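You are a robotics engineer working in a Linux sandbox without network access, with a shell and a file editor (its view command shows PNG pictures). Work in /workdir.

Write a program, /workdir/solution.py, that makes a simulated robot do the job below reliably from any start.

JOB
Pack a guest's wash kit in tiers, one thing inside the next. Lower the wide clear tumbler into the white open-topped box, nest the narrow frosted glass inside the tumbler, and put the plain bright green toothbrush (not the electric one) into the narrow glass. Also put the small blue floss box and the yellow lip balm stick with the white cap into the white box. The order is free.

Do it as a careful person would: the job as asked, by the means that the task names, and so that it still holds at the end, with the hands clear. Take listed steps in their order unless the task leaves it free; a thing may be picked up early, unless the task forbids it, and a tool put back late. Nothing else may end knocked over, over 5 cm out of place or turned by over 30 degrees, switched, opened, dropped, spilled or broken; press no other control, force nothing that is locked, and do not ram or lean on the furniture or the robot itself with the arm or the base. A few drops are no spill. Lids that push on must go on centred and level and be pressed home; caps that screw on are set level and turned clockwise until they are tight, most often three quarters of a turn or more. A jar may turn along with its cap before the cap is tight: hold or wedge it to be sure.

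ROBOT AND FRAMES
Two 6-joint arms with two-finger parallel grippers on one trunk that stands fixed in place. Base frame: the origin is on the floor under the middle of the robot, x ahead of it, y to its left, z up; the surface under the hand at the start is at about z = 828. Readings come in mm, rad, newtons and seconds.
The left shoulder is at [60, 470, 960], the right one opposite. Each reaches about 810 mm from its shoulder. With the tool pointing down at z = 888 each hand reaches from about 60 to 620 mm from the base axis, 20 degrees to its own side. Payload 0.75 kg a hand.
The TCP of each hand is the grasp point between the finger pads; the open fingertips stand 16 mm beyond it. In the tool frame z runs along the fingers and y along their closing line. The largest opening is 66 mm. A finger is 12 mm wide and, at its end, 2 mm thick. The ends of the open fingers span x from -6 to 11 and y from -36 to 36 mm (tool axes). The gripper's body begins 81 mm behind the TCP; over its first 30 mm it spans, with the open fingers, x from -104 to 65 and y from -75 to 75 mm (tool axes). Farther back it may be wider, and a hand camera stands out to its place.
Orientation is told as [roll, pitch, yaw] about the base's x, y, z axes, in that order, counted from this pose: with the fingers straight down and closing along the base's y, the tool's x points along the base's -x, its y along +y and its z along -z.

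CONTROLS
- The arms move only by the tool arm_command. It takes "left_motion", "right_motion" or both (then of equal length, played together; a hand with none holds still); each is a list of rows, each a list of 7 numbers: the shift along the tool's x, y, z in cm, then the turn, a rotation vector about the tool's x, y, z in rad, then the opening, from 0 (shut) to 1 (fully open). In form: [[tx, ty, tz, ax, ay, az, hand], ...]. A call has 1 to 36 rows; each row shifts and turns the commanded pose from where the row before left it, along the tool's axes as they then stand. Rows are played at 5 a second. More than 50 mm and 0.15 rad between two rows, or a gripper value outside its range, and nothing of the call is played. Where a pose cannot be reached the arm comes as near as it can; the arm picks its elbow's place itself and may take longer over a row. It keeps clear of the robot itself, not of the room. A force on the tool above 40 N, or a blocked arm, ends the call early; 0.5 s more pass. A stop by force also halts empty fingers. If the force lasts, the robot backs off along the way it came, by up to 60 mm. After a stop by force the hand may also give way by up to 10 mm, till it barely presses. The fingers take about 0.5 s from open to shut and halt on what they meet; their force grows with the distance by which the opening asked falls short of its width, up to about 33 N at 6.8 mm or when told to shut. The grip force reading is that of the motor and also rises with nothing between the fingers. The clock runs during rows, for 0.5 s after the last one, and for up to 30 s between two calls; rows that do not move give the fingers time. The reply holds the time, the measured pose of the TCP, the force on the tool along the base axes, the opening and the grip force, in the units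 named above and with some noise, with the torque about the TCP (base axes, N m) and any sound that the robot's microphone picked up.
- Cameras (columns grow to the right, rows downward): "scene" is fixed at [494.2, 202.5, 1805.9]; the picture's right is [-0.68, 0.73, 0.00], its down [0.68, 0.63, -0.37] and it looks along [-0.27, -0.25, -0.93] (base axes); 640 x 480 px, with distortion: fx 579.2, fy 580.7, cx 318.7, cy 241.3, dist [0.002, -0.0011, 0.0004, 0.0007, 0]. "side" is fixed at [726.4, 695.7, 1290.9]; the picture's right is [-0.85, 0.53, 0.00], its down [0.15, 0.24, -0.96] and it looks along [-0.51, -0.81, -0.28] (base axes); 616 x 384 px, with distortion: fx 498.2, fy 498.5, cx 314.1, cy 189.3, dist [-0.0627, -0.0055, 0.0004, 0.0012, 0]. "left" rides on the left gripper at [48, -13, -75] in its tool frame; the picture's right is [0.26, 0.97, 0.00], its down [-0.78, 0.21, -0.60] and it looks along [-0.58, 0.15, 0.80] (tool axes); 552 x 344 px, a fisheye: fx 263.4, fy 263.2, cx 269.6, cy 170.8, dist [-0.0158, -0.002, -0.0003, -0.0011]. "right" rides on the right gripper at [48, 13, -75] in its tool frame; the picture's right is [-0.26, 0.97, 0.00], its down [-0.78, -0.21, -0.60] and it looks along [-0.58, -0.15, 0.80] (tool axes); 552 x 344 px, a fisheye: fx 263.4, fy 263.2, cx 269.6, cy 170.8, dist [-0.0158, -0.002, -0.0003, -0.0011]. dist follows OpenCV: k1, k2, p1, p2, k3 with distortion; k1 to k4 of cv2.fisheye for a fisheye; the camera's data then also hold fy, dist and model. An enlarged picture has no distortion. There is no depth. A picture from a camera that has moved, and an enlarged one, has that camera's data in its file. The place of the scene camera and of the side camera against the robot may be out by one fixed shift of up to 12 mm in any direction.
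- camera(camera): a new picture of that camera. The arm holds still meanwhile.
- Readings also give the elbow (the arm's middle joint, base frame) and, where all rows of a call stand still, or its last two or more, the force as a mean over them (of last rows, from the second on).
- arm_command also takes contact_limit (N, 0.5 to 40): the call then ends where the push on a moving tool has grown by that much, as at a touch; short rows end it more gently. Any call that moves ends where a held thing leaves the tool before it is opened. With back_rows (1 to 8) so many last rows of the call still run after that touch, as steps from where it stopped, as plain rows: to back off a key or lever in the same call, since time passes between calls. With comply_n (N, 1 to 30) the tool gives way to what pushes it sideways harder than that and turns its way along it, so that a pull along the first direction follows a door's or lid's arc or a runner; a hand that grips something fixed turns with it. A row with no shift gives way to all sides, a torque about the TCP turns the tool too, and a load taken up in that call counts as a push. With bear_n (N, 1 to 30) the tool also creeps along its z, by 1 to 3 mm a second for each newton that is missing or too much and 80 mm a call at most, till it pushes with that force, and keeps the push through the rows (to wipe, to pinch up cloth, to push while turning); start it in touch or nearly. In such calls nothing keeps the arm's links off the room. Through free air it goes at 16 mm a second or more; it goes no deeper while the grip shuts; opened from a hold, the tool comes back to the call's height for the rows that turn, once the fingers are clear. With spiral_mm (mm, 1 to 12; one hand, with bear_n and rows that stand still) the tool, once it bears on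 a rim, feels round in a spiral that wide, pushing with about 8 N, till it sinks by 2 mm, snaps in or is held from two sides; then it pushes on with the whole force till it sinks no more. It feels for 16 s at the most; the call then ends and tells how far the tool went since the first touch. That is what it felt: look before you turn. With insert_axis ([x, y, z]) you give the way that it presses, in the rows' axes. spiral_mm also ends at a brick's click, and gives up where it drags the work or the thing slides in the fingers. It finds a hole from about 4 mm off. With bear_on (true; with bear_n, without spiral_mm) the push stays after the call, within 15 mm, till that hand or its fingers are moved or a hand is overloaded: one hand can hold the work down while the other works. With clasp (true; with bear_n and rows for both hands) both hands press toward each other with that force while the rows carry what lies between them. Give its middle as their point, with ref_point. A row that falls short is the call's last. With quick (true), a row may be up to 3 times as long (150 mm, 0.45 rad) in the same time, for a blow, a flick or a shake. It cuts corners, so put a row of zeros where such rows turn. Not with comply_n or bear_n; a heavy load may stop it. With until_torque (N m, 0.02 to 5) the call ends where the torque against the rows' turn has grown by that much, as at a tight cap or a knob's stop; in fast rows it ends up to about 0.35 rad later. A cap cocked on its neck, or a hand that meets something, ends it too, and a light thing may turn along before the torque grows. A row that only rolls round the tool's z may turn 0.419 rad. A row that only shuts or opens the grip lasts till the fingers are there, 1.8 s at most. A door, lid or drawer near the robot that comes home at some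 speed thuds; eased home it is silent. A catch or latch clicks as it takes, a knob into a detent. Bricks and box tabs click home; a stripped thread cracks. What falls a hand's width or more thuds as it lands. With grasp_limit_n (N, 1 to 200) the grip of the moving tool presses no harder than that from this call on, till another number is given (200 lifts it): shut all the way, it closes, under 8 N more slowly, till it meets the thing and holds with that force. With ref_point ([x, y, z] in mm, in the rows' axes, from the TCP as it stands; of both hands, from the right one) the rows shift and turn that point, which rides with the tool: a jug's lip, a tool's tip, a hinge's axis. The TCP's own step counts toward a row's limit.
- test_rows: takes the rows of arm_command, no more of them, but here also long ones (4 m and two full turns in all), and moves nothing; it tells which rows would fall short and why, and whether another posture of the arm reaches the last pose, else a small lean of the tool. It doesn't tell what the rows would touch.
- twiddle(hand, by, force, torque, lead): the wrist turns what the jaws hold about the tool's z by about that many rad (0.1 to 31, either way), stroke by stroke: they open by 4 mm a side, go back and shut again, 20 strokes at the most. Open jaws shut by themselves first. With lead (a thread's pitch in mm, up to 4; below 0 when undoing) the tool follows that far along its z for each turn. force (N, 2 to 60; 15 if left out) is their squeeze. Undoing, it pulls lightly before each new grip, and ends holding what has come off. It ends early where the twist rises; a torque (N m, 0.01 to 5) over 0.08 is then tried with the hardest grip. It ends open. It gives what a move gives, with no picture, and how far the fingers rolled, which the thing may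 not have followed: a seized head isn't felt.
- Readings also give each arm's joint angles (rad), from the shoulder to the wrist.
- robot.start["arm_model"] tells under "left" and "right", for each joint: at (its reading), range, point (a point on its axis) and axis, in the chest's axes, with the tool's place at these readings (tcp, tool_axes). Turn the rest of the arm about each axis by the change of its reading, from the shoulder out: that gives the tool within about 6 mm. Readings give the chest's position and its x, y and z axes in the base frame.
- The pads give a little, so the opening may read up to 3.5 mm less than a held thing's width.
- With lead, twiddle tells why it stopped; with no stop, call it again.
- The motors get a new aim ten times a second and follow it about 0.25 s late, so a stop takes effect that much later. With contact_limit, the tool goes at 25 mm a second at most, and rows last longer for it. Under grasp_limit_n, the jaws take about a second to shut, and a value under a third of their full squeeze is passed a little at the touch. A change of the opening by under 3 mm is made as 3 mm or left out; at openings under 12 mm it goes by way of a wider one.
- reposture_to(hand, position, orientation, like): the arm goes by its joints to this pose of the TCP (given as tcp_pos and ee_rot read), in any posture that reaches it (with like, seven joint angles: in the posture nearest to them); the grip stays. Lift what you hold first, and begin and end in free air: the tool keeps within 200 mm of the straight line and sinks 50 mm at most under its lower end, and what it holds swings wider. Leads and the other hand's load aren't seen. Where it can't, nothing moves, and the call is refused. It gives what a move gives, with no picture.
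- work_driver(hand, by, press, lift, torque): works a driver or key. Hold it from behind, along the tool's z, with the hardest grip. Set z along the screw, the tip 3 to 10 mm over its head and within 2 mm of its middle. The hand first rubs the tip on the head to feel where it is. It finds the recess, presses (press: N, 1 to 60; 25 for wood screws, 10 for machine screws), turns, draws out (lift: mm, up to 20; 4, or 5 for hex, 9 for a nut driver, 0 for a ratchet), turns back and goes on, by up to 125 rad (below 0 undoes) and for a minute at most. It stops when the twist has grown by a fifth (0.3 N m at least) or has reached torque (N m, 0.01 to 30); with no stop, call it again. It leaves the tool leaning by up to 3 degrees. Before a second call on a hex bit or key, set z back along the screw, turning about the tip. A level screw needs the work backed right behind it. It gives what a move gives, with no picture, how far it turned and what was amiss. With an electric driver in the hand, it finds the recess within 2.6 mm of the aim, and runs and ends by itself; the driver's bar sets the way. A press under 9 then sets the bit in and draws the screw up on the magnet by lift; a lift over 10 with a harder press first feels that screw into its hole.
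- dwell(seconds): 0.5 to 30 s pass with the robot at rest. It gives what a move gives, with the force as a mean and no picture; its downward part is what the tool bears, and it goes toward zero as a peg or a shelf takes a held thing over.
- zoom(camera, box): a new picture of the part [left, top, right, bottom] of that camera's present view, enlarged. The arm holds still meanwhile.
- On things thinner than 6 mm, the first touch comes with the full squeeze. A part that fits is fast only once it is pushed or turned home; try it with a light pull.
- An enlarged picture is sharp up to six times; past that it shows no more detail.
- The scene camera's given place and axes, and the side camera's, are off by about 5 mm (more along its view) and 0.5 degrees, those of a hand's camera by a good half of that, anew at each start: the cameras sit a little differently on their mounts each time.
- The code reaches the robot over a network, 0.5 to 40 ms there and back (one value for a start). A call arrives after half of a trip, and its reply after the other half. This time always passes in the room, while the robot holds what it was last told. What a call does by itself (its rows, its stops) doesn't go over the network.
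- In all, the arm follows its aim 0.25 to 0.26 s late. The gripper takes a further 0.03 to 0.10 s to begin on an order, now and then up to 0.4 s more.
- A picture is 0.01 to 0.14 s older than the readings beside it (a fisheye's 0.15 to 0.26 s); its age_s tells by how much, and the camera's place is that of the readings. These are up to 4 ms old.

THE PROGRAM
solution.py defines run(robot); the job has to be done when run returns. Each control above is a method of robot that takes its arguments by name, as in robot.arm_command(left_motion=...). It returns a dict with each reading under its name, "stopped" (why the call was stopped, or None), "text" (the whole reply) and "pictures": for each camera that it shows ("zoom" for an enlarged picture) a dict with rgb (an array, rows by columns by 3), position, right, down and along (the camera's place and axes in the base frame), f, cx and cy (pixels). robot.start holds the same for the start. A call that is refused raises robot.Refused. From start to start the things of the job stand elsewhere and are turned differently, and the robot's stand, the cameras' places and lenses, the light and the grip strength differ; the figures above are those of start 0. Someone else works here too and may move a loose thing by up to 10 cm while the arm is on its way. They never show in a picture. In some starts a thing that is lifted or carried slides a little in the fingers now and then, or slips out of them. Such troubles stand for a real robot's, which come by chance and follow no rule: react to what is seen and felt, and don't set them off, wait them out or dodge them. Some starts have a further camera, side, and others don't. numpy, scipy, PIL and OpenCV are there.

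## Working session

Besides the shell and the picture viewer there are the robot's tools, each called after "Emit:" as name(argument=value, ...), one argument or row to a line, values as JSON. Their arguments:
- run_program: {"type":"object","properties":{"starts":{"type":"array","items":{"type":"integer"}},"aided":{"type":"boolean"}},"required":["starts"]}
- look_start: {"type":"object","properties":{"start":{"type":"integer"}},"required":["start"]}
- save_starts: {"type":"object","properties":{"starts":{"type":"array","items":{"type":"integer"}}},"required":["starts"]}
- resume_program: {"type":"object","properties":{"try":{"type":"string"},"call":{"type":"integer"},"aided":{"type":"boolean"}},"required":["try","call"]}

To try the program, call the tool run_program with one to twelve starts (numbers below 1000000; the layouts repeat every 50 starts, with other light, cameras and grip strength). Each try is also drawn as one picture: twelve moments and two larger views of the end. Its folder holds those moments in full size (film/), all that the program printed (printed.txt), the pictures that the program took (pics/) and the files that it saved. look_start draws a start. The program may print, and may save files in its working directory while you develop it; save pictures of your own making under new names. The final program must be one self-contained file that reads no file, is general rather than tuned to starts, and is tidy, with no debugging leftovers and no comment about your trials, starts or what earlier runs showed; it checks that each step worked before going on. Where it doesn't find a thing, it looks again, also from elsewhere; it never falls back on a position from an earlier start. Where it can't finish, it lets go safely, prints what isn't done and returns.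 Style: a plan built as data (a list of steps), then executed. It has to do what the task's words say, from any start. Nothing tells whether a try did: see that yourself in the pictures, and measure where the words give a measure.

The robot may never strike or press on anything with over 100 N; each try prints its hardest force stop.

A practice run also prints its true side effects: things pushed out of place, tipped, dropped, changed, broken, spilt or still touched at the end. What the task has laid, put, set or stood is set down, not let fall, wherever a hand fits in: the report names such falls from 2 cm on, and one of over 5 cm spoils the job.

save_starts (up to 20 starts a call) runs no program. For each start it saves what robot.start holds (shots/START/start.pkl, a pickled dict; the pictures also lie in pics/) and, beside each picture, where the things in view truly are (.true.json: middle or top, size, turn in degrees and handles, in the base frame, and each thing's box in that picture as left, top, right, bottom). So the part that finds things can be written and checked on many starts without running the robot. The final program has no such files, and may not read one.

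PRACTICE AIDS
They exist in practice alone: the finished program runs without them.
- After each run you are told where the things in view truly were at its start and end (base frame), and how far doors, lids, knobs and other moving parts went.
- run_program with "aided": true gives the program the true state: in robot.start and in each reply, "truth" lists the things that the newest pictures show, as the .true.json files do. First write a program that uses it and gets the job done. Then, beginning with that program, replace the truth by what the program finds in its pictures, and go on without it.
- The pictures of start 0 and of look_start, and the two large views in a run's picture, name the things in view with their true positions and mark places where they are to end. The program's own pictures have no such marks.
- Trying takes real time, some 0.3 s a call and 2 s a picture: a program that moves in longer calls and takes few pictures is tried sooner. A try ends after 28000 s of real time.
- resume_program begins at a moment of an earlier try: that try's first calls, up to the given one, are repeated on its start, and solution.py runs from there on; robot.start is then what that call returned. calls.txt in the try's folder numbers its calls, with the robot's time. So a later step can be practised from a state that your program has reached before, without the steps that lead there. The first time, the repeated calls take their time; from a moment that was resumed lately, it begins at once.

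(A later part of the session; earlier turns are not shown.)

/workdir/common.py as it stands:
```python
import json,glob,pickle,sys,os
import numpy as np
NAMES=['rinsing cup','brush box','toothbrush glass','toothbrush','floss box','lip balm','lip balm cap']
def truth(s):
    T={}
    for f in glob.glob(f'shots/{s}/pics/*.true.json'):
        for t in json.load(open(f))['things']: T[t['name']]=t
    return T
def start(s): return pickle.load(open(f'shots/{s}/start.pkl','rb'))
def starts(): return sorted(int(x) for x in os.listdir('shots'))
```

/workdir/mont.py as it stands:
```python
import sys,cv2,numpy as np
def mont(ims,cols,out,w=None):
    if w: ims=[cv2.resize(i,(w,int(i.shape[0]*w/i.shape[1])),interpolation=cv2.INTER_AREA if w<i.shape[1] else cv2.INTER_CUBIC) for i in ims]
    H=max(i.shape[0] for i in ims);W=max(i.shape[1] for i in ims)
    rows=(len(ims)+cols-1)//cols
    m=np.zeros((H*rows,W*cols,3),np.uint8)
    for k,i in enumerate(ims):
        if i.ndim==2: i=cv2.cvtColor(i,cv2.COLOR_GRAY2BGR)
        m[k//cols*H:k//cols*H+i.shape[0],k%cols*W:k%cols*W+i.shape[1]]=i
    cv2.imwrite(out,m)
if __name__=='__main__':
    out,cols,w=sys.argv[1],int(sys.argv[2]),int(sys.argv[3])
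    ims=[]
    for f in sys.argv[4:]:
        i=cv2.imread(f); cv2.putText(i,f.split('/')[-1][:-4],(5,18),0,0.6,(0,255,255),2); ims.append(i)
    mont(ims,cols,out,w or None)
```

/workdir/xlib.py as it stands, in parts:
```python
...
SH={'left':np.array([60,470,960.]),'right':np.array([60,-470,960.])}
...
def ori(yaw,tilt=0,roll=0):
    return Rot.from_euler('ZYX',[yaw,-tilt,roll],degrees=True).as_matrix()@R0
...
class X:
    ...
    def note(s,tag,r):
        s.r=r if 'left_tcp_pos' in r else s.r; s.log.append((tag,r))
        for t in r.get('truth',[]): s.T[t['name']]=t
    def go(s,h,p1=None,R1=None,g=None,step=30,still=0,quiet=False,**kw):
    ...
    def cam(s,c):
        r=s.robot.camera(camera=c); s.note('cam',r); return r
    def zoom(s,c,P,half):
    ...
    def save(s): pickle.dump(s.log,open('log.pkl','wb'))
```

Emit:
run_program(
  starts=[6],
  aided=true,
)

```text
start 6: the program ran to its end; ended at 18 s after 32 calls; force stops 0; side effects: brush box was pushed out of place; picture: runs/004_start6/film.png
truly, at the start (base frame, mm): rinsing cup middle [445.0, 155.0, 874.0], turned 76.0 degrees; brush box middle [613.0, -21.0, 890.0], turned 78.0 degrees; toothbrush glass middle [500.0, -253.0, 881.0], turned 10.0 degrees; toothbrush middle [384.0, -120.0, 833.0], turned -90.0 degrees; floss box middle [367.0, 129.0, 853.0], turned -78.0 degrees; lip balm middle [430.0, -210.0, 856.0], turned -90.0 degrees; lip balm cap middle [430.0, -210.0, 881.0], turned -90.0 degrees
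truly, at the end (base frame, mm): rinsing cup middle [445.0, 155.0, 874.0], turned 76.0 degrees; brush box middle [551.0, -118.0, 890.0], turned 80.0 degrees; toothbrush glass middle [500.0, -253.0, 881.0], turned 10.0 degrees; toothbrush middle [384.0, -120.0, 833.0], turned -90.0 degrees; floss box middle [367.0, 129.0, 853.0], turned -78.0 degrees; lip balm middle [430.0, -210.0, 856.0], turned -90.0 degrees; lip balm cap middle [430.0, -210.0, 881.0], turned -90.0 degrees; soap bar middle [770.0, -50.0, 841.0], turned -70.0 degrees; cleaning sponge middle [650.0, 140.0, 843.0]; basin plug middle [750.0, 70.0, 841.0], turned -90.0 degrees; soap dispenser pump middle [738.0, 170.0, 988.0], slid to -0.0 (shut 0.0, open 14.0)
truly, parts that move: top vanity drawer slides from 0 (shut) to 350 (open) mm: 0 at the start, 0 to 0 on the way, 0 at the end; soap dispenser pump slides from 0 (shut) to 14 (open) mm: -0 at the start, -0 to -0 on the way, -0 at the end; ultraviolet box start button slides from 0 (shut) to 3 (open) mm: -0 at the start, -0 to -0 on the way, -0 at the end
13 right cmd [ 568. -104.  995.] err [-4.5  0.3 -0.6] [0.1 1.1 0.2] w 40.0 0.1 F [-20.1, -19.4, -4.2] t 3.6 None reach 575
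16 right cmd [583. -89. 945.] err [-2.1 -0.3  2.6] [0.3 0.5 0.1] w 40.0 0.0 F [-20.6, -20.6, -0.6] t 5.1 None reach 582
      brush box [613.0, -21.0, 890.0] yaw 78.0 tilt 0 [828.0, 953.0]
19 right cmd [583. -89. 945.] err [-1.2  0.1  1.7] [0.3 0.5 0.3] w 3.5 33.2 F [-20.7, -22.4, 0.3] t 6.7 None reach 582
      brush box [611.0, -19.0, 890.0] yaw 79.0 tilt 0 [828.0, 953.0]
22 right cmd [583. -89. 965.] err [-1.4  0.3 -3.6] [-0.2  1.   0.4] w 3.5 32.7 F [-24.7, -25.3, -7.3] t 8.4 None reach 587
      brush box [610.0, -19.0, 904.0] yaw 80.0 tilt 1 [841.0, 968.0]
25 right cmd [ 523. -189.  965.] err [ -1.    1.9 -16.7] [-0.6  1.5  0. ] w 3.5 32.9 F [15.4, 16.3, -2.3] t 12.0 None reach 479
      brush box [550.0, -117.0, 891.0] yaw 80.0 tilt 0 [828.0, 954.0]
28 right cmd [ 523. -189.  945.] err [1.1 2.4 2.3] [ 0.3 -0.2  0.2] w 3.5 32.9 F [9.3, 11.7, 8.8] t 13.7 None reach 473
      brush box [553.0, -117.0, 890.0] yaw 80.0 tilt 0 [828.0, 953.0]
30 right cmd [ 523. -189.  945.] err [1.1 2.5 2.3] [ 0.3 -0.2  0.2] w 33.6 0.0 F [0.4, 1.3, 1.6] t 16.1 None reach 473
31 right cmd [ 493. -189. 1045.] err [  0.9  -1.  -20. ] [-1.2  1.3 -0.1] w 33.6 0.0 F [-0.3, -1.6, -9.0] t 17.4 None reach 491
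      brush box [551.0, -118.0, 890.0] yaw 80.0 tilt 0 [828.0, 953.0]
```

```bash
cd /workdir/runs/004_start6/pics; ls *.png | tr '\n' ' '; python3 /workdir/mont.py /workdir/v/a.png 3 600 001_zoom.png 003_zoom.png 005_zoom.png 007_zoom.png 009_zoom.png 011_zoom.png;  python3 /workdir/mont.py /workdir/v/b.png 3 600 002_zoom.png 004_zoom.png 006_zoom.png 008_zoom.png 010_zoom.png 012_zoom.png
```

```text
000_left.png 000_right.png 000_scene.png 000_side.png 001_zoom.png 002_zoom.png 003_zoom.png 004_zoom.png 005_zoom.png 006_zoom.png 007_zoom.png 008_zoom.png 009_zoom.png 010_zoom.png 011_zoom.png 012_zoom.png 014_right.png 015_zoom.png 018_right.png 019_zoom.png 021_right.png 022_zoom.png 024_right.png 025_zoom.png 028_right.png 029_side.png 031_scene.png 034_scene.png 
```

View /workdir/v/a.png

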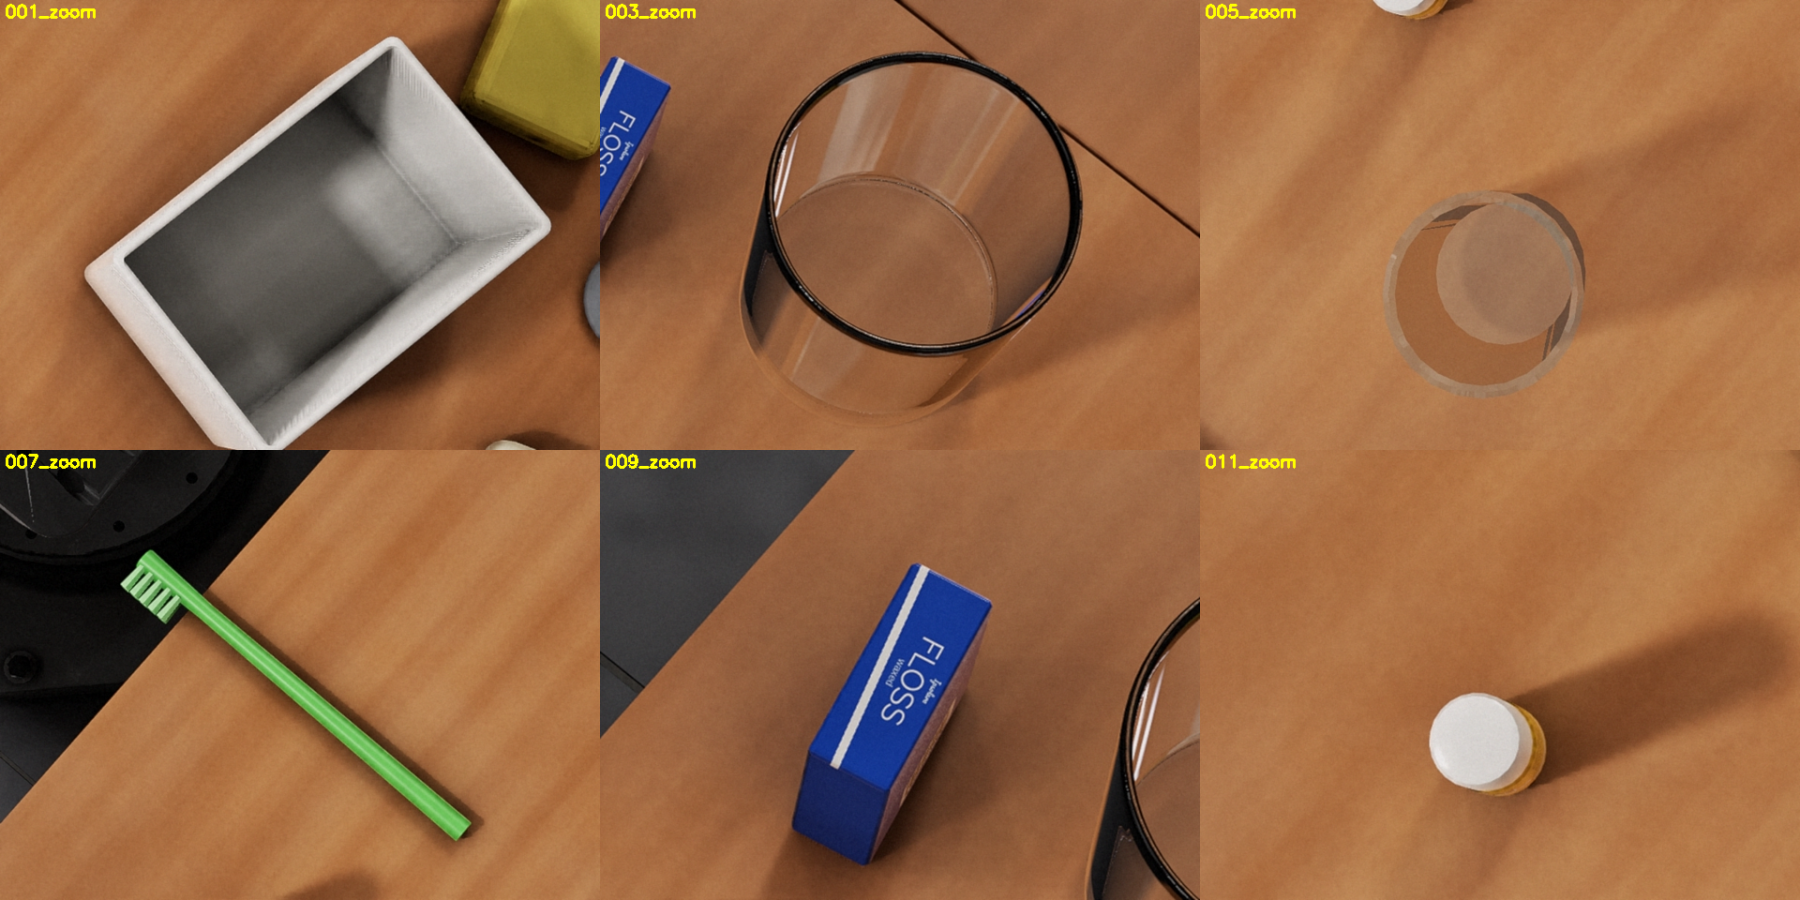

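View /workdir/v/b.png

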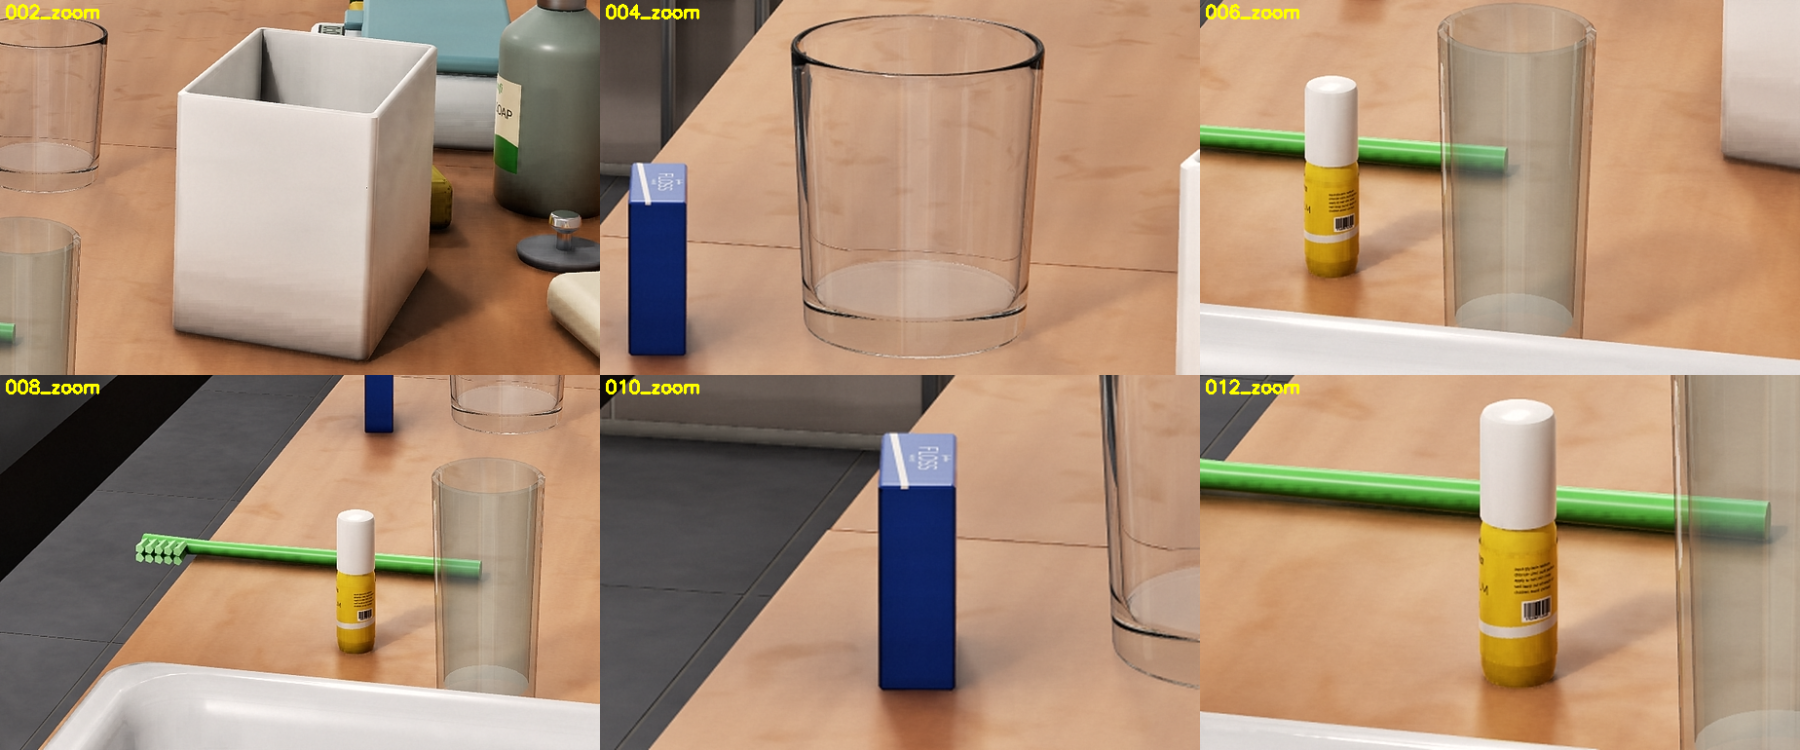

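```bash
cd /workdir/runs/004_start6/pics; python3 /workdir/mont.py /workdir/v/a.png 3 600 014_right.png 018_right.png 021_right.png 015_zoom.png 022_zoom.png 029_side.png
```

```text
(no output)
```

View /workdir/v/a.png

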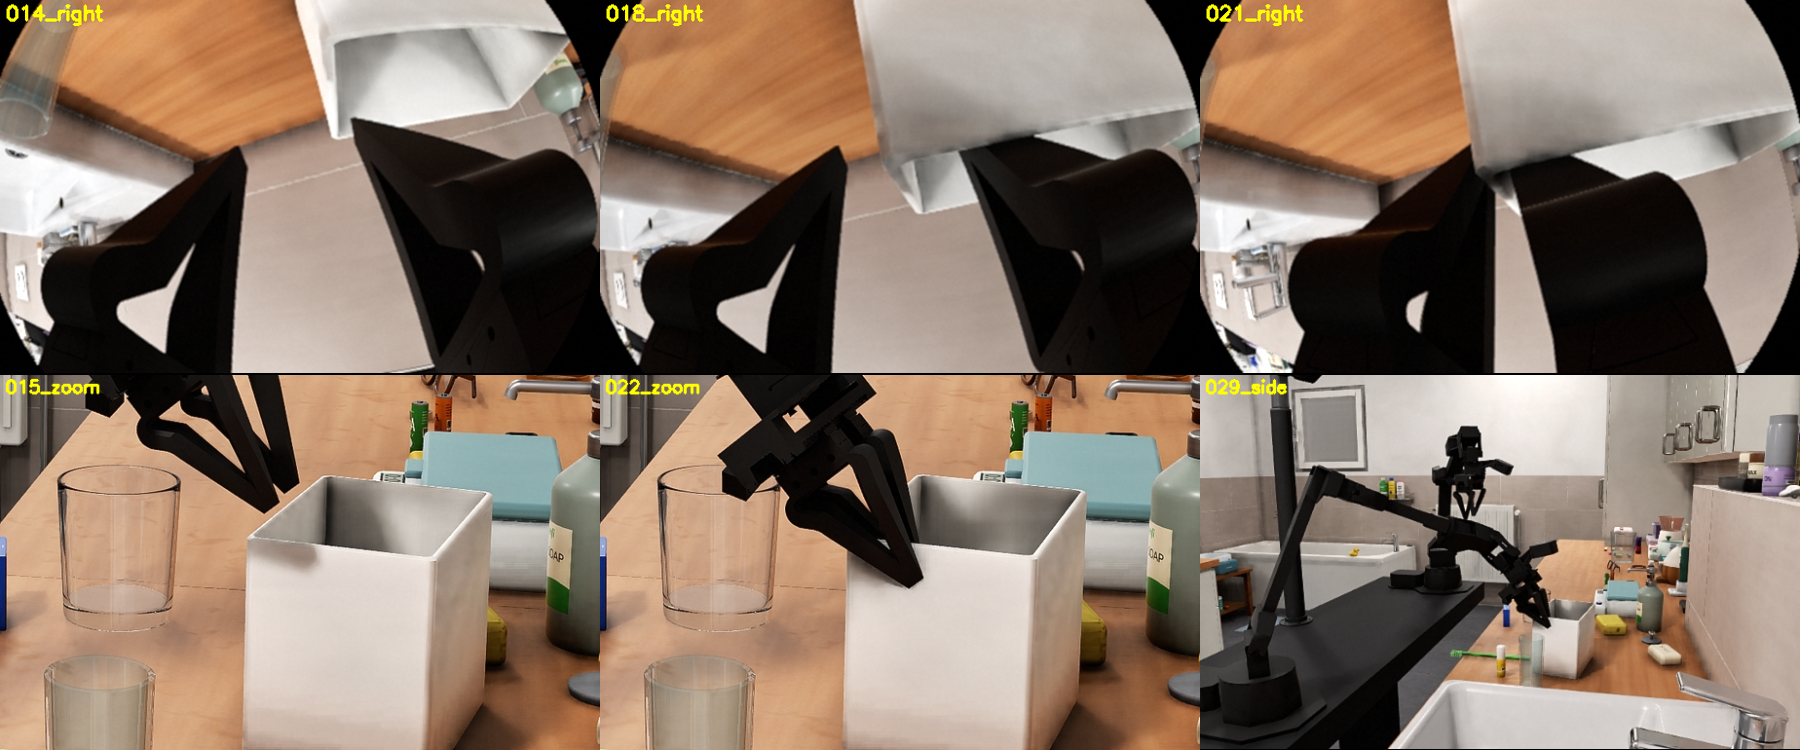

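```bash
cd /workdir && cat > pnp.py <<'E'
from common import *
from scipy.spatial.transform import Rotation as Rot
from scipy.optimize import least_squares
import itertools
def proj(cam,P,d=None):
    R=np.array([cam['right'],cam['down'],cam['along']]); c=np.array(cam['position'])
    if d is not None:
        R=R@Rot.from_rotvec(d[3:]).as_matrix().T; c=c+d[:3]
    q=(P-c)@R.T
    k=cam.get('dist'); fy=cam.get('fy',cam['f'])
    if cam.get('model')=='fisheye':
        r=np.hypot(q[:,0],q[:,1]); th=np.arctan2(r,q[:,2]); td=th*(1+k[0]*th**2+k[1]*th**4+k[2]*th**6+k[3]*th**8)
        x,y=q[:,0]/r*td,q[:,1]/r*td
    else:
        x,y=q[:,0]/q[:,2],q[:,1]/q[:,2]
        if k is not None:
            r2=x*x+y*y; s=1+k[0]*r2+k[1]*r2**2+k[4]*r2**3
            x,y=x*s+2*k[2]*x*y+k[3]*(r2+2*x*x),y*s+k[2]*(r2+2*y*y)+2*k[3]*x*y
    return np.c_[cam['cx']+cam['f']*x,cam['cy']+fy*y]
def corners(t):
    c=np.array(list(itertools.product([-.5,.5],repeat=3)))*t['size']
    return c@Rot.from_euler('z',t['yaw'],degrees=True).as_matrix().T+t['centre']
def ring(t):
    a=np.linspace(0,6.283,60); r=t['size'][0]/2
    return np.vstack([np.c_[r*np.cos(a),r*np.sin(a),0*a+z] for z in (-t['size'][2]/2,t['size'][2]/2)])+t['centre']
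def fit(cam,things,verbose=False):
    L=[(ring(t) if t['name'] in('rinsing cup','toothbrush glass','lip balm','lip balm cap') else corners(t),t['box'],t['name']) for t in things if t['name'] in NAMES and 'box' in t and t['name']!='toothbrush' and t['tilt']==0]
    def res(d):
        o=[]
        for P,b,n in L:
            u=proj(cam,P,d); o+=list(np.r_[u.min(0),u.max(0)]-b)
        return np.r_[o,d[:3]/20]
    s=least_squares(res,np.zeros(6),x_scale=[1,1,1,.002,.002,.002],loss='soft_l1')
    if verbose:
        for (P,b,n),r0,r in zip(L,res(np.zeros(6))[:-3].reshape(-1,4),s.fun[:-3].reshape(-1,4)): print('   ',n,r0.round(1),r.round(1))
    return s.x,np.std(s.fun),len(L)
if __name__=='__main__':
  for s in starts()[:14]:
    d=start(s); out=[]
    for c in ['scene','left','right']:
        th=json.load(open(f'shots/{s}/pics/000_{c}.true.json'))['things']
        x,e,n=fit(d['pictures'][c],th,s==0)
        out.append(f"{c} {x[:3].round(0)} {np.degrees(x[3:]).round(1)} e{e:.1f} n{n}")
    print(s,' | '.join(out))
E
python3 pnp.py
```

```text
    rinsing cup [-7.3 -1.2 -1.9  2.7] [-5.7 -0.1 -0.6  3.1]
    brush box [-3.8 -0.7 -0.9  2.6] [-0.1 -1.   1.2  0.6]
    toothbrush glass [-3.8  1.5 -0.5  3.7] [ 0.3 -0.2  2.6  1.5]
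    floss box [-2.2 -0.6 -2.2  0.2] [-0.1 -0.4  0.1  0. ]
    lip balm [-4.8 -7.6 -3.5  0.2] [-0.9 -7.6  0.  -0.1]
    lip balm cap [-3.8 -0.  -3.5  0.2] [ 0.1 -0.   0.2  0. ]
    rinsing cup [ 7.6 -9.3  5.4 -5.9] [ 1.  -0.3 -0.9  0.1]
    brush box [-33.5 -22.6   8.4 -12.1] [-39.2 -12.6   2.   -0.5]
    floss box [10.2 -7.4  6.1 -8.2] [ 5.1  2.  -0.1  0.4]
    lip balm [-1.2 -6.6  5.2 -7.6] [-6.4  2.  -0.4 -0.3]
    lip balm cap [  8.4  -5.6   4.6 -10.6] [ 3.2  1.9 -0.6 -3.7]
    rinsing cup [ -1.   27.3 -28.9 -13. ] [ 14.1  21.5 -12.  -15.3]
    brush box [-10.1   7.6  22.1   0.4] [ 1.   3.8 34.7 -0.2]
    toothbrush glass [-8.8  1.7 -8.7  1.9] [ 0.1 -2.3 -1.3 -0.3]
    floss box [-12.3   6.7 -14.3   2. ] [ 0.8  0.8 -0.5 -2. ]
    lip balm [-9.3  8.  -8.6 18.4] [-2.3 -0.2  0.1 10.4]
    lip balm cap [-6.6  7.7 -8.1  8.4] [-0.  -0.6 -0.4  0.5]
0 scene [ 2. -5.  8.] [ 0.3 -0.1  0.6] e2.0 n6 | left [14. -6.  6.] [1.7 4.4 0.4] e8.6 n5 | right [ 7. 10. -9.] [-3.8 -0.5 -0.5] e9.2 n6
1 scene [-11.  -7.  -2.] [ 0.5 -0.1 -0.1] e1.7 n6 | left [ 5. -0. 16.] [-1.6  3.4 -2.5] e3.8 n5 | right [-8.  1.  0.] [ 1.8 -0.2  2.3] e3.7 n5
2 scene [ 7. -1. 19.] [0.4 0.1 0.2] e1.9 n6 | left [-4.  4.  7.] [-4.8  2.2 -0.8] e9.9 n5 | right [ 1. 10.  9.] [ 1.1 -0.3 -2.3] e8.0 n6
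3 scene [-1.  5. -5.] [-0.5 -0.5  0.2] e0.9 n5 | left [ 7.  0. -3.] [ 1.5 -1.4 -3.6] e1.8 n5 | right [36. -1.  2.] [-3.   5.3 -0.3] e6.4 n6
4 scene [-19.   0.   5.] [-0.3 -1.2 -0.2] e1.2 n6 | left [-146.  -63. -186.] [-16.4 -15.1  15.4] e4.1 n2 | right [-53.   3. -24.] [ -0.  -10.2   1.8] e22.6 n6
5 scene [-16.  -5.   5.] [ 0.2 -0.6 -0.4] e1.5 n6 | left [-7. 11. -6.] [-1.7 -0.1  2.4] e2.1 n5 | right [ -6.  -8. -15.] [ 0.  -1.1 -2.3] e8.3 n6
6 scene [ 2. 23. -4.] [-0.8  0.6 -0.5] e1.7 n6 | left [7. 8. 2.] [ 0.5  0.6 -0.8] e3.3 n5 | right [ -3. -12.  -0.] [2.8 1.  2.5] e8.8 n6
7 scene [11. 12.  7.] [-0.7  0.3 -0.8] e1.4 n6 | left [-0. 13.  2.] [-4.3  3.9 -0.4] e0.8 n3 | right [7. 3. 5.] [-1.  -0.8 -1.3] e5.2 n5
8 scene [-12. -11.  -2.] [ 0.4 -0.3 -0.1] e1.7 n6 | left [12. 12. 11.] [ 3.5  3.6 -2.1] e6.1 n5 | right [5. 8. 4.] [0.3 2.9 1.6] e4.1 n6
9 scene [1. 4. 0.] [ 0.4  0.  -0.5] e1.8 n6 | left [12. -3.  2.] [ 2.6 -0.4 -2. ] e1.6 n5 | right [10. -2.  6.] [-0.4  1.   4. ] e11.9 n6
10 scene [-5. -6. 10.] [-0.1 -0.9  0.2] e1.9 n6 | left [ 8. 12.  3.] [-2.4  3.  -2.4] e9.8 n6 | right [-7.  6. -7.] [-0.9 -3.4  4.3] e5.0 n6
11 scene [-12.  -8.  -5.] [-0.4 -0.6 -0.4] e1.6 n6 | left [20.  8. 25.] [-4.1  4.9  3. ] e1.4 n5 | right [12.  1.  6.] [-2.1  2.3  1.5] e8.0 n5
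12 scene [-8.  2. 10.] [ 0.1 -0.9  0.3] e1.7 n6 | left [-180. -188. -320.] [-33.5 -17.3  31.1] e7.8 n3 | right [-8.  0. -1.] [ 2.1 -0.8  3.4] e8.0 n6
13 scene [ 3. 10.  5.] [-0.8  0.  -0.1] e1.0 n6 | left [34. 14. 12.] [-0.5  6.2 -1. ] e7.4 n5 | right [26.  2. 17.] [-1.6  5.   3.9] e7.7 n5
```

```bash
cd /workdir && cat > e2.py <<'E'
def run(robot):
    x=X(robot); rng=np.random.default_rng(1)
    b=np.array(x.T['brush box']['centre'])
    park={'left':[300,480,1140],'right':[300,-480,1140]}
    x.go('right',park['right'],ori(0),quiet=True); x.go('left',park['left'],ori(0),quiet=True)
    x.cam('scene')
    r=robot.zoom(camera='left',box=[0,0,552,344]); x.note('z',r); print({k:v for k,v in r['pictures']['zoom'].items() if k!='rgb'}, r['text'])
    r=robot.zoom(camera='left',box=[176,0,376,150]); x.note('z',r); print({k:v for k,v in r['pictures']['zoom'].items() if k!='rgb'}, r['text'])
    for h,sg in (('left',-1),('right',1)):
        n=0
        P=[]
        while len(P)<40:
            yaw=rng.uniform(-100,100)+sg*40; tilt=rng.uniform(-15,50); roll=rng.uniform(-20,20)
            R=ori(yaw,tilt,roll)
            aim=np.array([b[0]-70,b[1]-20,880])+rng.normal(0,40,3)*[1,1,0]
            d=R@np.array([-0.3,0,0.95])
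            p=aim-d*rng.uniform(230,400)-R@np.array([48,0,-75])
            w=p-200*R[:,2]-SH[h]
            if p[2]<1010 or np.linalg.norm(w)>592 or np.hypot(w[0],w[1])<250 or w[0]<40 or p[0]<200: continue
            rad=np.r_[w[:2],0]/np.hypot(w[0],w[1])
            if R[:,2]@rad<-0.2: continue
            P.append((yaw,p,R))
        P.sort(key=lambda t:t[0])
        for k,(_,p,R) in enumerate(P):
            x.go(h,p,R,step=40,still=2,quiet=k>5); x.cam(h)
            if k%10==5:
                x.go(h,p+[0,0,40],R,quiet=True); x.go(h,p,R,still=2); x.cam(h)
                x.go(h,p,R@Rot.from_rotvec([.1,.1,.2]).as_matrix(),quiet=True); x.go(h,p,R,still=2); x.cam(h)
        x.go(h,park[h],ori(0),quiet=True)
    x.save()
E
cat xlib.py e2.py > solution.py
```

```text
(no output)
```

Emit:
run_program(
  starts=[9,3],
  aided=true,
)

```text
start 9: the program ran to its end; ended at 198 s after 215 calls; force stops 0; side effects: none; picture: runs/005_start9/film.png
truly, at the start (base frame, mm): rinsing cup middle [396.0, 232.0, 874.0], turned -17.0 degrees; brush box middle [540.0, 64.0, 890.0], turned 162.0 degrees; toothbrush glass middle [486.0, -181.0, 881.0], turned 138.0 degrees; toothbrush middle [334.0, -70.0, 833.0], turned -90.0 degrees; floss box middle [286.0, 144.0, 853.0], turned 98.0 degrees; lip balm middle [380.0, -160.0, 856.0], turned -90.0 degrees; lip balm cap middle [380.0, -160.0, 881.0], turned -90.0 degrees
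truly, at the end (base frame, mm): rinsing cup middle [396.0, 232.0, 874.0], turned -17.0 degrees; brush box middle [540.0, 64.0, 890.0], turned 162.0 degrees; toothbrush glass middle [486.0, -181.0, 881.0], turned 138.0 degrees; toothbrush middle [334.0, -70.0, 833.0], turned -90.0 degrees; floss box middle [286.0, 144.0, 853.0], turned 98.0 degrees; lip balm middle [380.0, -160.0, 856.0], turned -90.0 degrees; lip balm cap middle [380.0, -160.0, 881.0], turned -90.0 degrees; ultraviolet box start button middle [563.0, 340.0, 861.0], slid to -0.0 (shut 0.0, open 3.0); ultraviolet box lid middle [634.0, 420.0, 885.0], turned to -0.0 degrees (shut 0.0, open 100.0); ultraviolet box middle [616.0, 420.0, 853.0], turned -90.0 degrees
truly, parts that move: ultraviolet box start button slides from 0 (shut) to 3 (open) mm: -0 at the start, -0 to -0 on the way, -0 at the end; ultraviolet box lid turns from 0 (shut) to 100 (open) degrees: -0 at the start, -0 to -0 on the way, -0 at the end; battery tester test button slides from 0 (shut) to 3 (open) mm: -0 at the start, -0 to -0 on the way, -0 at the end; soap dispenser pump slides from 0 (shut) to 14 (open) mm: -0 at the start, -0 to -0 on the way, -0 at the end; battery charger power switch turns from 0 (shut) to 12 (open) degrees: -0 at the start, -0 to -0 on the way, -0 at the end; top vanity drawer slides from 0 (shut) to 350 (open) mm: 0 at the start, 0 to 0 on the way, 0 at the end; basin tap lever turns from 0 (shut) to 26 (open) degrees: -0 at the start, -0 to -0 on the way, -0 at the end
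 5.7   0.6 -11.9] [-0.3  1.9  0. ] w 66.0 0.0 F [23.5, -8.6, 12.6] t 44.6 None reach 555
48 left cmd [ 459.  248. 1137.] err [  5.9   0.2 -11.8] [-0.1  1.9 -0.2] w 66.0 0.1 F [24.4, -9.6, 13.5] t 47.4 None reach 555
71 left cmd [ 298.   -0. 1046.] err [ 0.4 -2.6  0. ] [0.2 0.4 0.2] w 66.0 0.1 F [3.7, -11.7, 6.8] t 68.9 None reach 539
74 left cmd [ 298.   -0. 1046.] err [  1.9  -3.1 -14.6] [1.5 1.  0.1] w 66.0 0.1 F [6.8, -18.6, 3.5] t 71.6 None reach 539
97 left cmd [ 262.  108. 1116.] err [ 0.3 -2.7 -5.9] [ 1.1  0.6 -0.1] w 66.0 0.1 F [6.0, -18.2, 8.8] t 90.5 None reach 490
100 left cmd [ 262.  108. 1116.] err [-1.   2.6  2.6] [-0.2  0.  -0. ] w 66.0 0.0 F [-4.0, 13.3, -8.7] t 93.1 None reach 490
111 right cmd [ 367.  -56. 1018.] err [-0.2 -0.3  0.6] [0.2 0.3 0.2] w 66.0 0.0 F [-9.2, -16.9, -6.2] t 106.7 None reach 518
113 right cmd [ 414.  -26. 1015.] err [-2.3  0.4  1.7] [-0.   0.3  0. ] w 66.0 0.1 F [-12.7, -16.1, -3.7] t 108.2 None reach 544
115 right cmd [ 286.  -64. 1089.] err [  1.4   3.3 -10.2] [-1.   0.5  0.1] w 66.0 0.0 F [7.5, 17.0, 4.8] t 109.9 None reach 481
117 right cmd [ 305.    3. 1068.] err [-0.  -2.2  2.1] [0.4 0.1 0.1] w 66.0 0.1 F [-6.3, -20.8, -9.6] t 111.2 None reach 550
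119 right cmd [ 297.  -66. 1080.] err [ -0.    3.5 -10.2] [-1.4  0.6 -0.1] w 66.0 0.1 F [5.0, 18.0, 5.6] t 112.6 None reach 469
121 right cmd [ 333.  -27. 1070.] err [-1.  -0.3  2.4] [ 0.3 -0.3  0.4] w 66.0 0.0 F [-11.1, -22.1, -12.1] t 114.1 None reach 571
124 right cmd [ 333.  -27. 1070.] err [  1.6   4.9 -16. ] [-1.8  0.6  0.2] w 66.0 0.0 F [12.6, 26.5, 9.9] t 116.3 None reach 571
127 right cmd [ 333.  -27. 1070.] err [  1.4   3.1 -14.8] [-1.4  0.9 -0. ] w 66.0 0.0 F [11.7, 24.8, 7.7] t 119.0 None reach 571
150 right cmd [ 399.  -26. 1048.] err [ 1.3  2.4 -7.3] [-0.9  0.8  0.2] w 66.0 0.1 F [7.0, 11.1, 4.9] t 139.1 None reach 553
153 right cmd [ 399.  -26. 1048.] err [  1.7   3.7 -16.1] [-1.5  1.5 -0. ] w 66.0 0.0 F [16.2, 23.1, 6.8] t 141.8 None reach 553
176 right cmd [ 426.  -93. 1107.] err [  2.2   3.  -28. ] [-1.1  1.6  0.3] w 66.0 0.0 F [22.3, 22.4, 12.6] t 162.1 None reach 587
179 right cmd [ 426.  -93. 1107.] err [  2.4   2.9 -28.1] [-1.1  1.6  0.1] w 66.0 0.1 F [23.1, 21.1, 13.2] t 164.9 None reach 587
202 right cmd [ 457. -144. 1101.] err [  1.7   0.4 -16.3] [-0.4  0.8  0.2] w 66.0 0.0 F [10.7, 6.5, 7.2] t 183.8 None reach 525
205 right cmd [ 457. -144. 1101.] err [  1.2   1.6 -17.2] [-0.1  0.8  0.3] w 66.0 0.0 F [10.4, 8.9, 7.3] t 186.5 None reach 525

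start 3: the program ran to its end; ended at 196 s after 215 calls; force stops 0; side effects: none; picture: runs/005_start3/film.png
truly, at the start (base frame, mm): rinsing cup middle [367.0, 171.0, 874.0], turned -68.0 degrees; brush box middle [508.0, 31.0, 890.0], turned 160.0 degrees; toothbrush glass middle [462.0, -151.0, 881.0], turned 166.0 degrees; toothbrush middle [334.0, -70.0, 833.0], turned -90.0 degrees; floss box middle [370.0, 87.0, 853.0], turned 3.0 degrees; lip balm middle [380.0, -160.0, 856.0], turned -90.0 degrees; lip balm cap middle [380.0, -160.0, 881.0], turned -90.0 degrees; cleaning sponge middle [600.0, 190.0, 843.0]
truly, at the end (base frame, mm): rinsing cup middle [367.0, 171.0, 874.0], turned -68.0 degrees; brush box middle [508.0, 31.0, 890.0], turned 160.0 degrees; toothbrush glass middle [462.0, -151.0, 881.0], turned 166.0 degrees; toothbrush middle [334.0, -70.0, 833.0], turned -90.0 degrees; floss box middle [370.0, 87.0, 853.0], turned 3.0 degrees; lip balm middle [380.0, -160.0, 856.0], turned -90.0 degrees; ultraviolet box start button middle [563.0, 340.0, 861.0], slid to -0.0 (shut 0.0, open 3.0); lip balm cap middle [380.0, -160.0, 881.0], turned -90.0 degrees; ultraviolet box lid middle [634.0, 420.0, 885.0], turned to -0.0 degrees (shut 0.0, open 100.0); ultraviolet box middle [616.0, 420.0, 853.0], turned -90.0 degrees
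truly, parts that move: ultraviolet box start button slides from 0 (shut) to 3 (open) mm: -0 at the start, -0 to -0 on the way, -0 at the end; ultraviolet box lid turns from 0 (shut) to 100 (open) degrees: -0 at the start, -0 to -0 on the way, -0 at the end; battery tester test button slides from 0 (shut) to 3 (open) mm: -0 at the start, -0 to -0 on the way, -0 at the end; soap dispenser pump slides from 0 (shut) to 14 (open) mm: -0 at the start, -0 to -0 on the way, -0 at the end; battery charger power switch turns from 0 (shut) to 12 (open) degrees: -0 at the start, -0 to -0 on the way, -0 at the end; top vanity drawer slides from 0 (shut) to 350 (open) mm: 0 at the start, 0 to 0 on the way, 0 at the end
t cmd [ 385.  164. 1014.] err [ 2.2 -0.2 -2. ] [-0.3  0.5  0.2] w 66.0 0.0 F [9.0, -6.7, 4.3] t 44.9 None reach 476
48 left cmd [ 385.  164. 1014.] err [ 2.4 -0.2 -8.3] [ 0.4  1.3 -0.1] w 66.0 0.0 F [14.3, -9.7, 2.1] t 47.5 None reach 476
71 left cmd [ 266.  -33. 1046.] err [-0.8 -1.3 -9.5] [1.2 0.5 0.1] w 66.0 0.0 F [4.9, -21.7, 6.2] t 67.0 None reach 558
74 left cmd [ 266.  -33. 1046.] err [  1.   -2.9 -14.4] [1.5 0.4 0.1] w 66.0 0.1 F [6.6, -25.1, 6.7] t 69.6 None reach 558
97 left cmd [ 348.   44. 1100.] err [  0.4  -2.3 -13.4] [1.  1.3 0.4] w 66.0 0.0 F [15.1, -21.7, 11.4] t 89.3 None reach 573
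100 left cmd [ 348.   44. 1100.] err [ 2.6  0.4 -7.3] [0.3 0.8 0.4] w 66.0 0.1 F [-5.6, 8.8, -9.8] t 92.0 None reach 573
111 right cmd [ 335.  -89. 1018.] err [ 1.6 -2.3  1.3] [-0.3  0.2 -0.3] w 66.0 0.0 F [-7.0, -14.3, -4.2] t 105.7 None reach 479
113 right cmd [ 396. -100. 1145.] err [0.1 0.1 1.2] [ 0.3 -0.2 -0.2] w 66.0 0.0 F [-19.2, -16.3, -16.9] t 107.4 None reach 585
115 right cmd [ 382.  -59. 1015.] err [ 1.4  1.6 -8.8] [-0.7  1.  -0.1] w 66.0 0.1 F [11.2, 15.1, 5.0] t 109.2 None reach 504
117 right cmd [ 254.  -97. 1089.] err [ 1.2  3.7 -7.6] [-0.8  0.1 -0. ] w 66.0 0.0 F [6.4, 15.0, 3.9] t 110.9 None reach 449
119 right cmd [ 312.  -65. 1156.] err [-4.6 -1.1  2.9] [ 0.2 -0.1  0.1] w 66.0 0.1 F [-11.4, -18.1, -16.3] t 112.8 None reach 585
121 right cmd [ 255.  -51. 1164.] err [ 0.   5.6 -9.2] [-1.2  0.4  0.2] w 66.0 0.0 F [6.9, 13.0, 4.5] t 114.1 None reach 583
124 right cmd [ 255.  -51. 1164.] err [ -0.9   3.3 -15.2] [-1.4  0.4  0.2] w 66.0 0.1 F [10.4, 24.0, 16.5] t 116.4 None reach 583
127 right cmd [ 255.  -51. 1164.] err [  1.3   3.2 -15.8] [-1.3  0.8  0. ] w 66.0 0.1 F [10.8, 24.1, 16.6] t 119.0 None reach 583
150 right cmd [ 273. -109. 1042.] err [0.6 0.2 4.1] [ 0.4 -0.1 -0. ] w 66.0 0.0 F [1.2, 2.4, 6.3] t 138.0 None reach 379
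153 right cmd [ 273. -109. 1042.] err [-0.6  0.3 -9.4] [-0.8  0.4  0.1] w 66.0 0.1 F [4.8, 14.1, 3.6] t 140.6 None reach 379
176 right cmd [ 359. -215. 1049.] err [-0.2 -2.9 -2.1] [ 0.6 -0.   0.5] w 66.0 0.1 F [3.6, 2.3, 6.7] t 159.7 None reach 396
179 right cmd [ 359. -215. 1049.] err [-0.3 -1.4 -1.6] [0.5 0.1 0.1] w 66.0 0.0 F [3.2, 2.6, 5.4] t 162.3 None reach 396
202 right cmd [ 445. -191. 1112.] err [  3.2   0.8 -16.4] [-0.2  1.6  0.2] w 66.0 0.0 F [21.7, 14.0, 11.6] t 182.0 None reach 564
205 right cmd [ 445. -191. 1112.] err [-1.1 -1.3 -2.1] [ 0.5  0.2 -0. ] w 66.0 0.0 F [-18.7, -10.5, -13.2] t 184.6 None reach 564
```

```bash
cd /workdir && head -c 1500 runs/005_start9/printed.txt; python3 - <<'E'
from common import *
import cv2
from mont import mont
L=pickle.load(open('runs/005_start9/log.pkl','rb'))
ims=[list(r['pictures'].values())[0]['rgb'][...,::-1].copy() for t,r in L if t in('cam','z')]
mont(ims[1:3]+ims[3::10],4,'v/a.png',480)
E
```

```text
{'position': array([ 254.5,  467.6, 1212.6]), 'right': array([-0.2561,  0.9666, -0.0098]), 'down': array([0.7824, 0.2132, 0.5851]), 'along': array([ 0.5677,  0.1421, -0.8109]), 'f': 128.7, 'cx': 275.8, 'cy': 275.8, 'age_s': 0.199} 0.49 times; it has an f, cx and cy of its own
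{'position': array([ 254.5,  467.6, 1212.6]), 'right': array([-0.2564,  0.9665, -0.0103]), 'down': array([0.7823, 0.2138, 0.585 ]), 'along': array([ 0.5676,  0.142 , -0.8109]), 'f': 575.3, 'cx': 255.6, 'cy': 536.5, 'age_s': 0.219} 2.18 times; it has an f, cx and cy of its own
6 left cmd [ 364.   53. 1072.] err [-0.3  2.4  3.6] [-0.5  0.1  0.5] w 66.0 0.0 F [-12.1, 23.2, -12.8] t 11.0 None reach 563
8 left cmd [ 472.  144. 1043.] err [-3.4  2.1  4.4] [-0.2  0.2  0.1] w 66.0 0.0 F [-10.9, 8.4, -3.4] t 12.7 None reach 556
10 left cmd [ 560.  232. 1022.] err [-0.3  0.7 -0.3] [-0.5  0.6  0.1] w 66.0 0.1 F [-26.9, 4.1, -7.2] t 15.0 None reach 571
12 left cmd [ 490.  131. 1016.] err [  1.4   1.  -19.2] [0.3 2.  0.1] w 66.0 0.0 F [-5.1, 2.2, -9.3] t 16.8 None reach 570
14 left cmd [ 414.  212. 1097.] err [ 4.2  0.6 -9.4] [0.1 1.4 0.1] w 66.0 0.1 F [17.3, -8.4, 8.1] t 18.5 None reach 493
16 left cmd [ 422.  184. 1011.] err [-1.   1.2  7.6] [-0.6 -0.5  0.1] w 66.0 0.0 F [1.9, -1.7, 6.6] t 20.2 None reach 446
19 left cmd [ 422.  184. 1011.] err [1.1 1.1 5.4] [-0.7 -0.2  0.1] w 66.0 0.0 F [2.6, -0.6, 7.1] t 22.4 None reach 446
22 left cmd [ 422.  184. 1011.] err [  1.2  -0.5 -10.4] [ 0.4  1.6 -0.3] w 66.0 0.1 F [18.
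```

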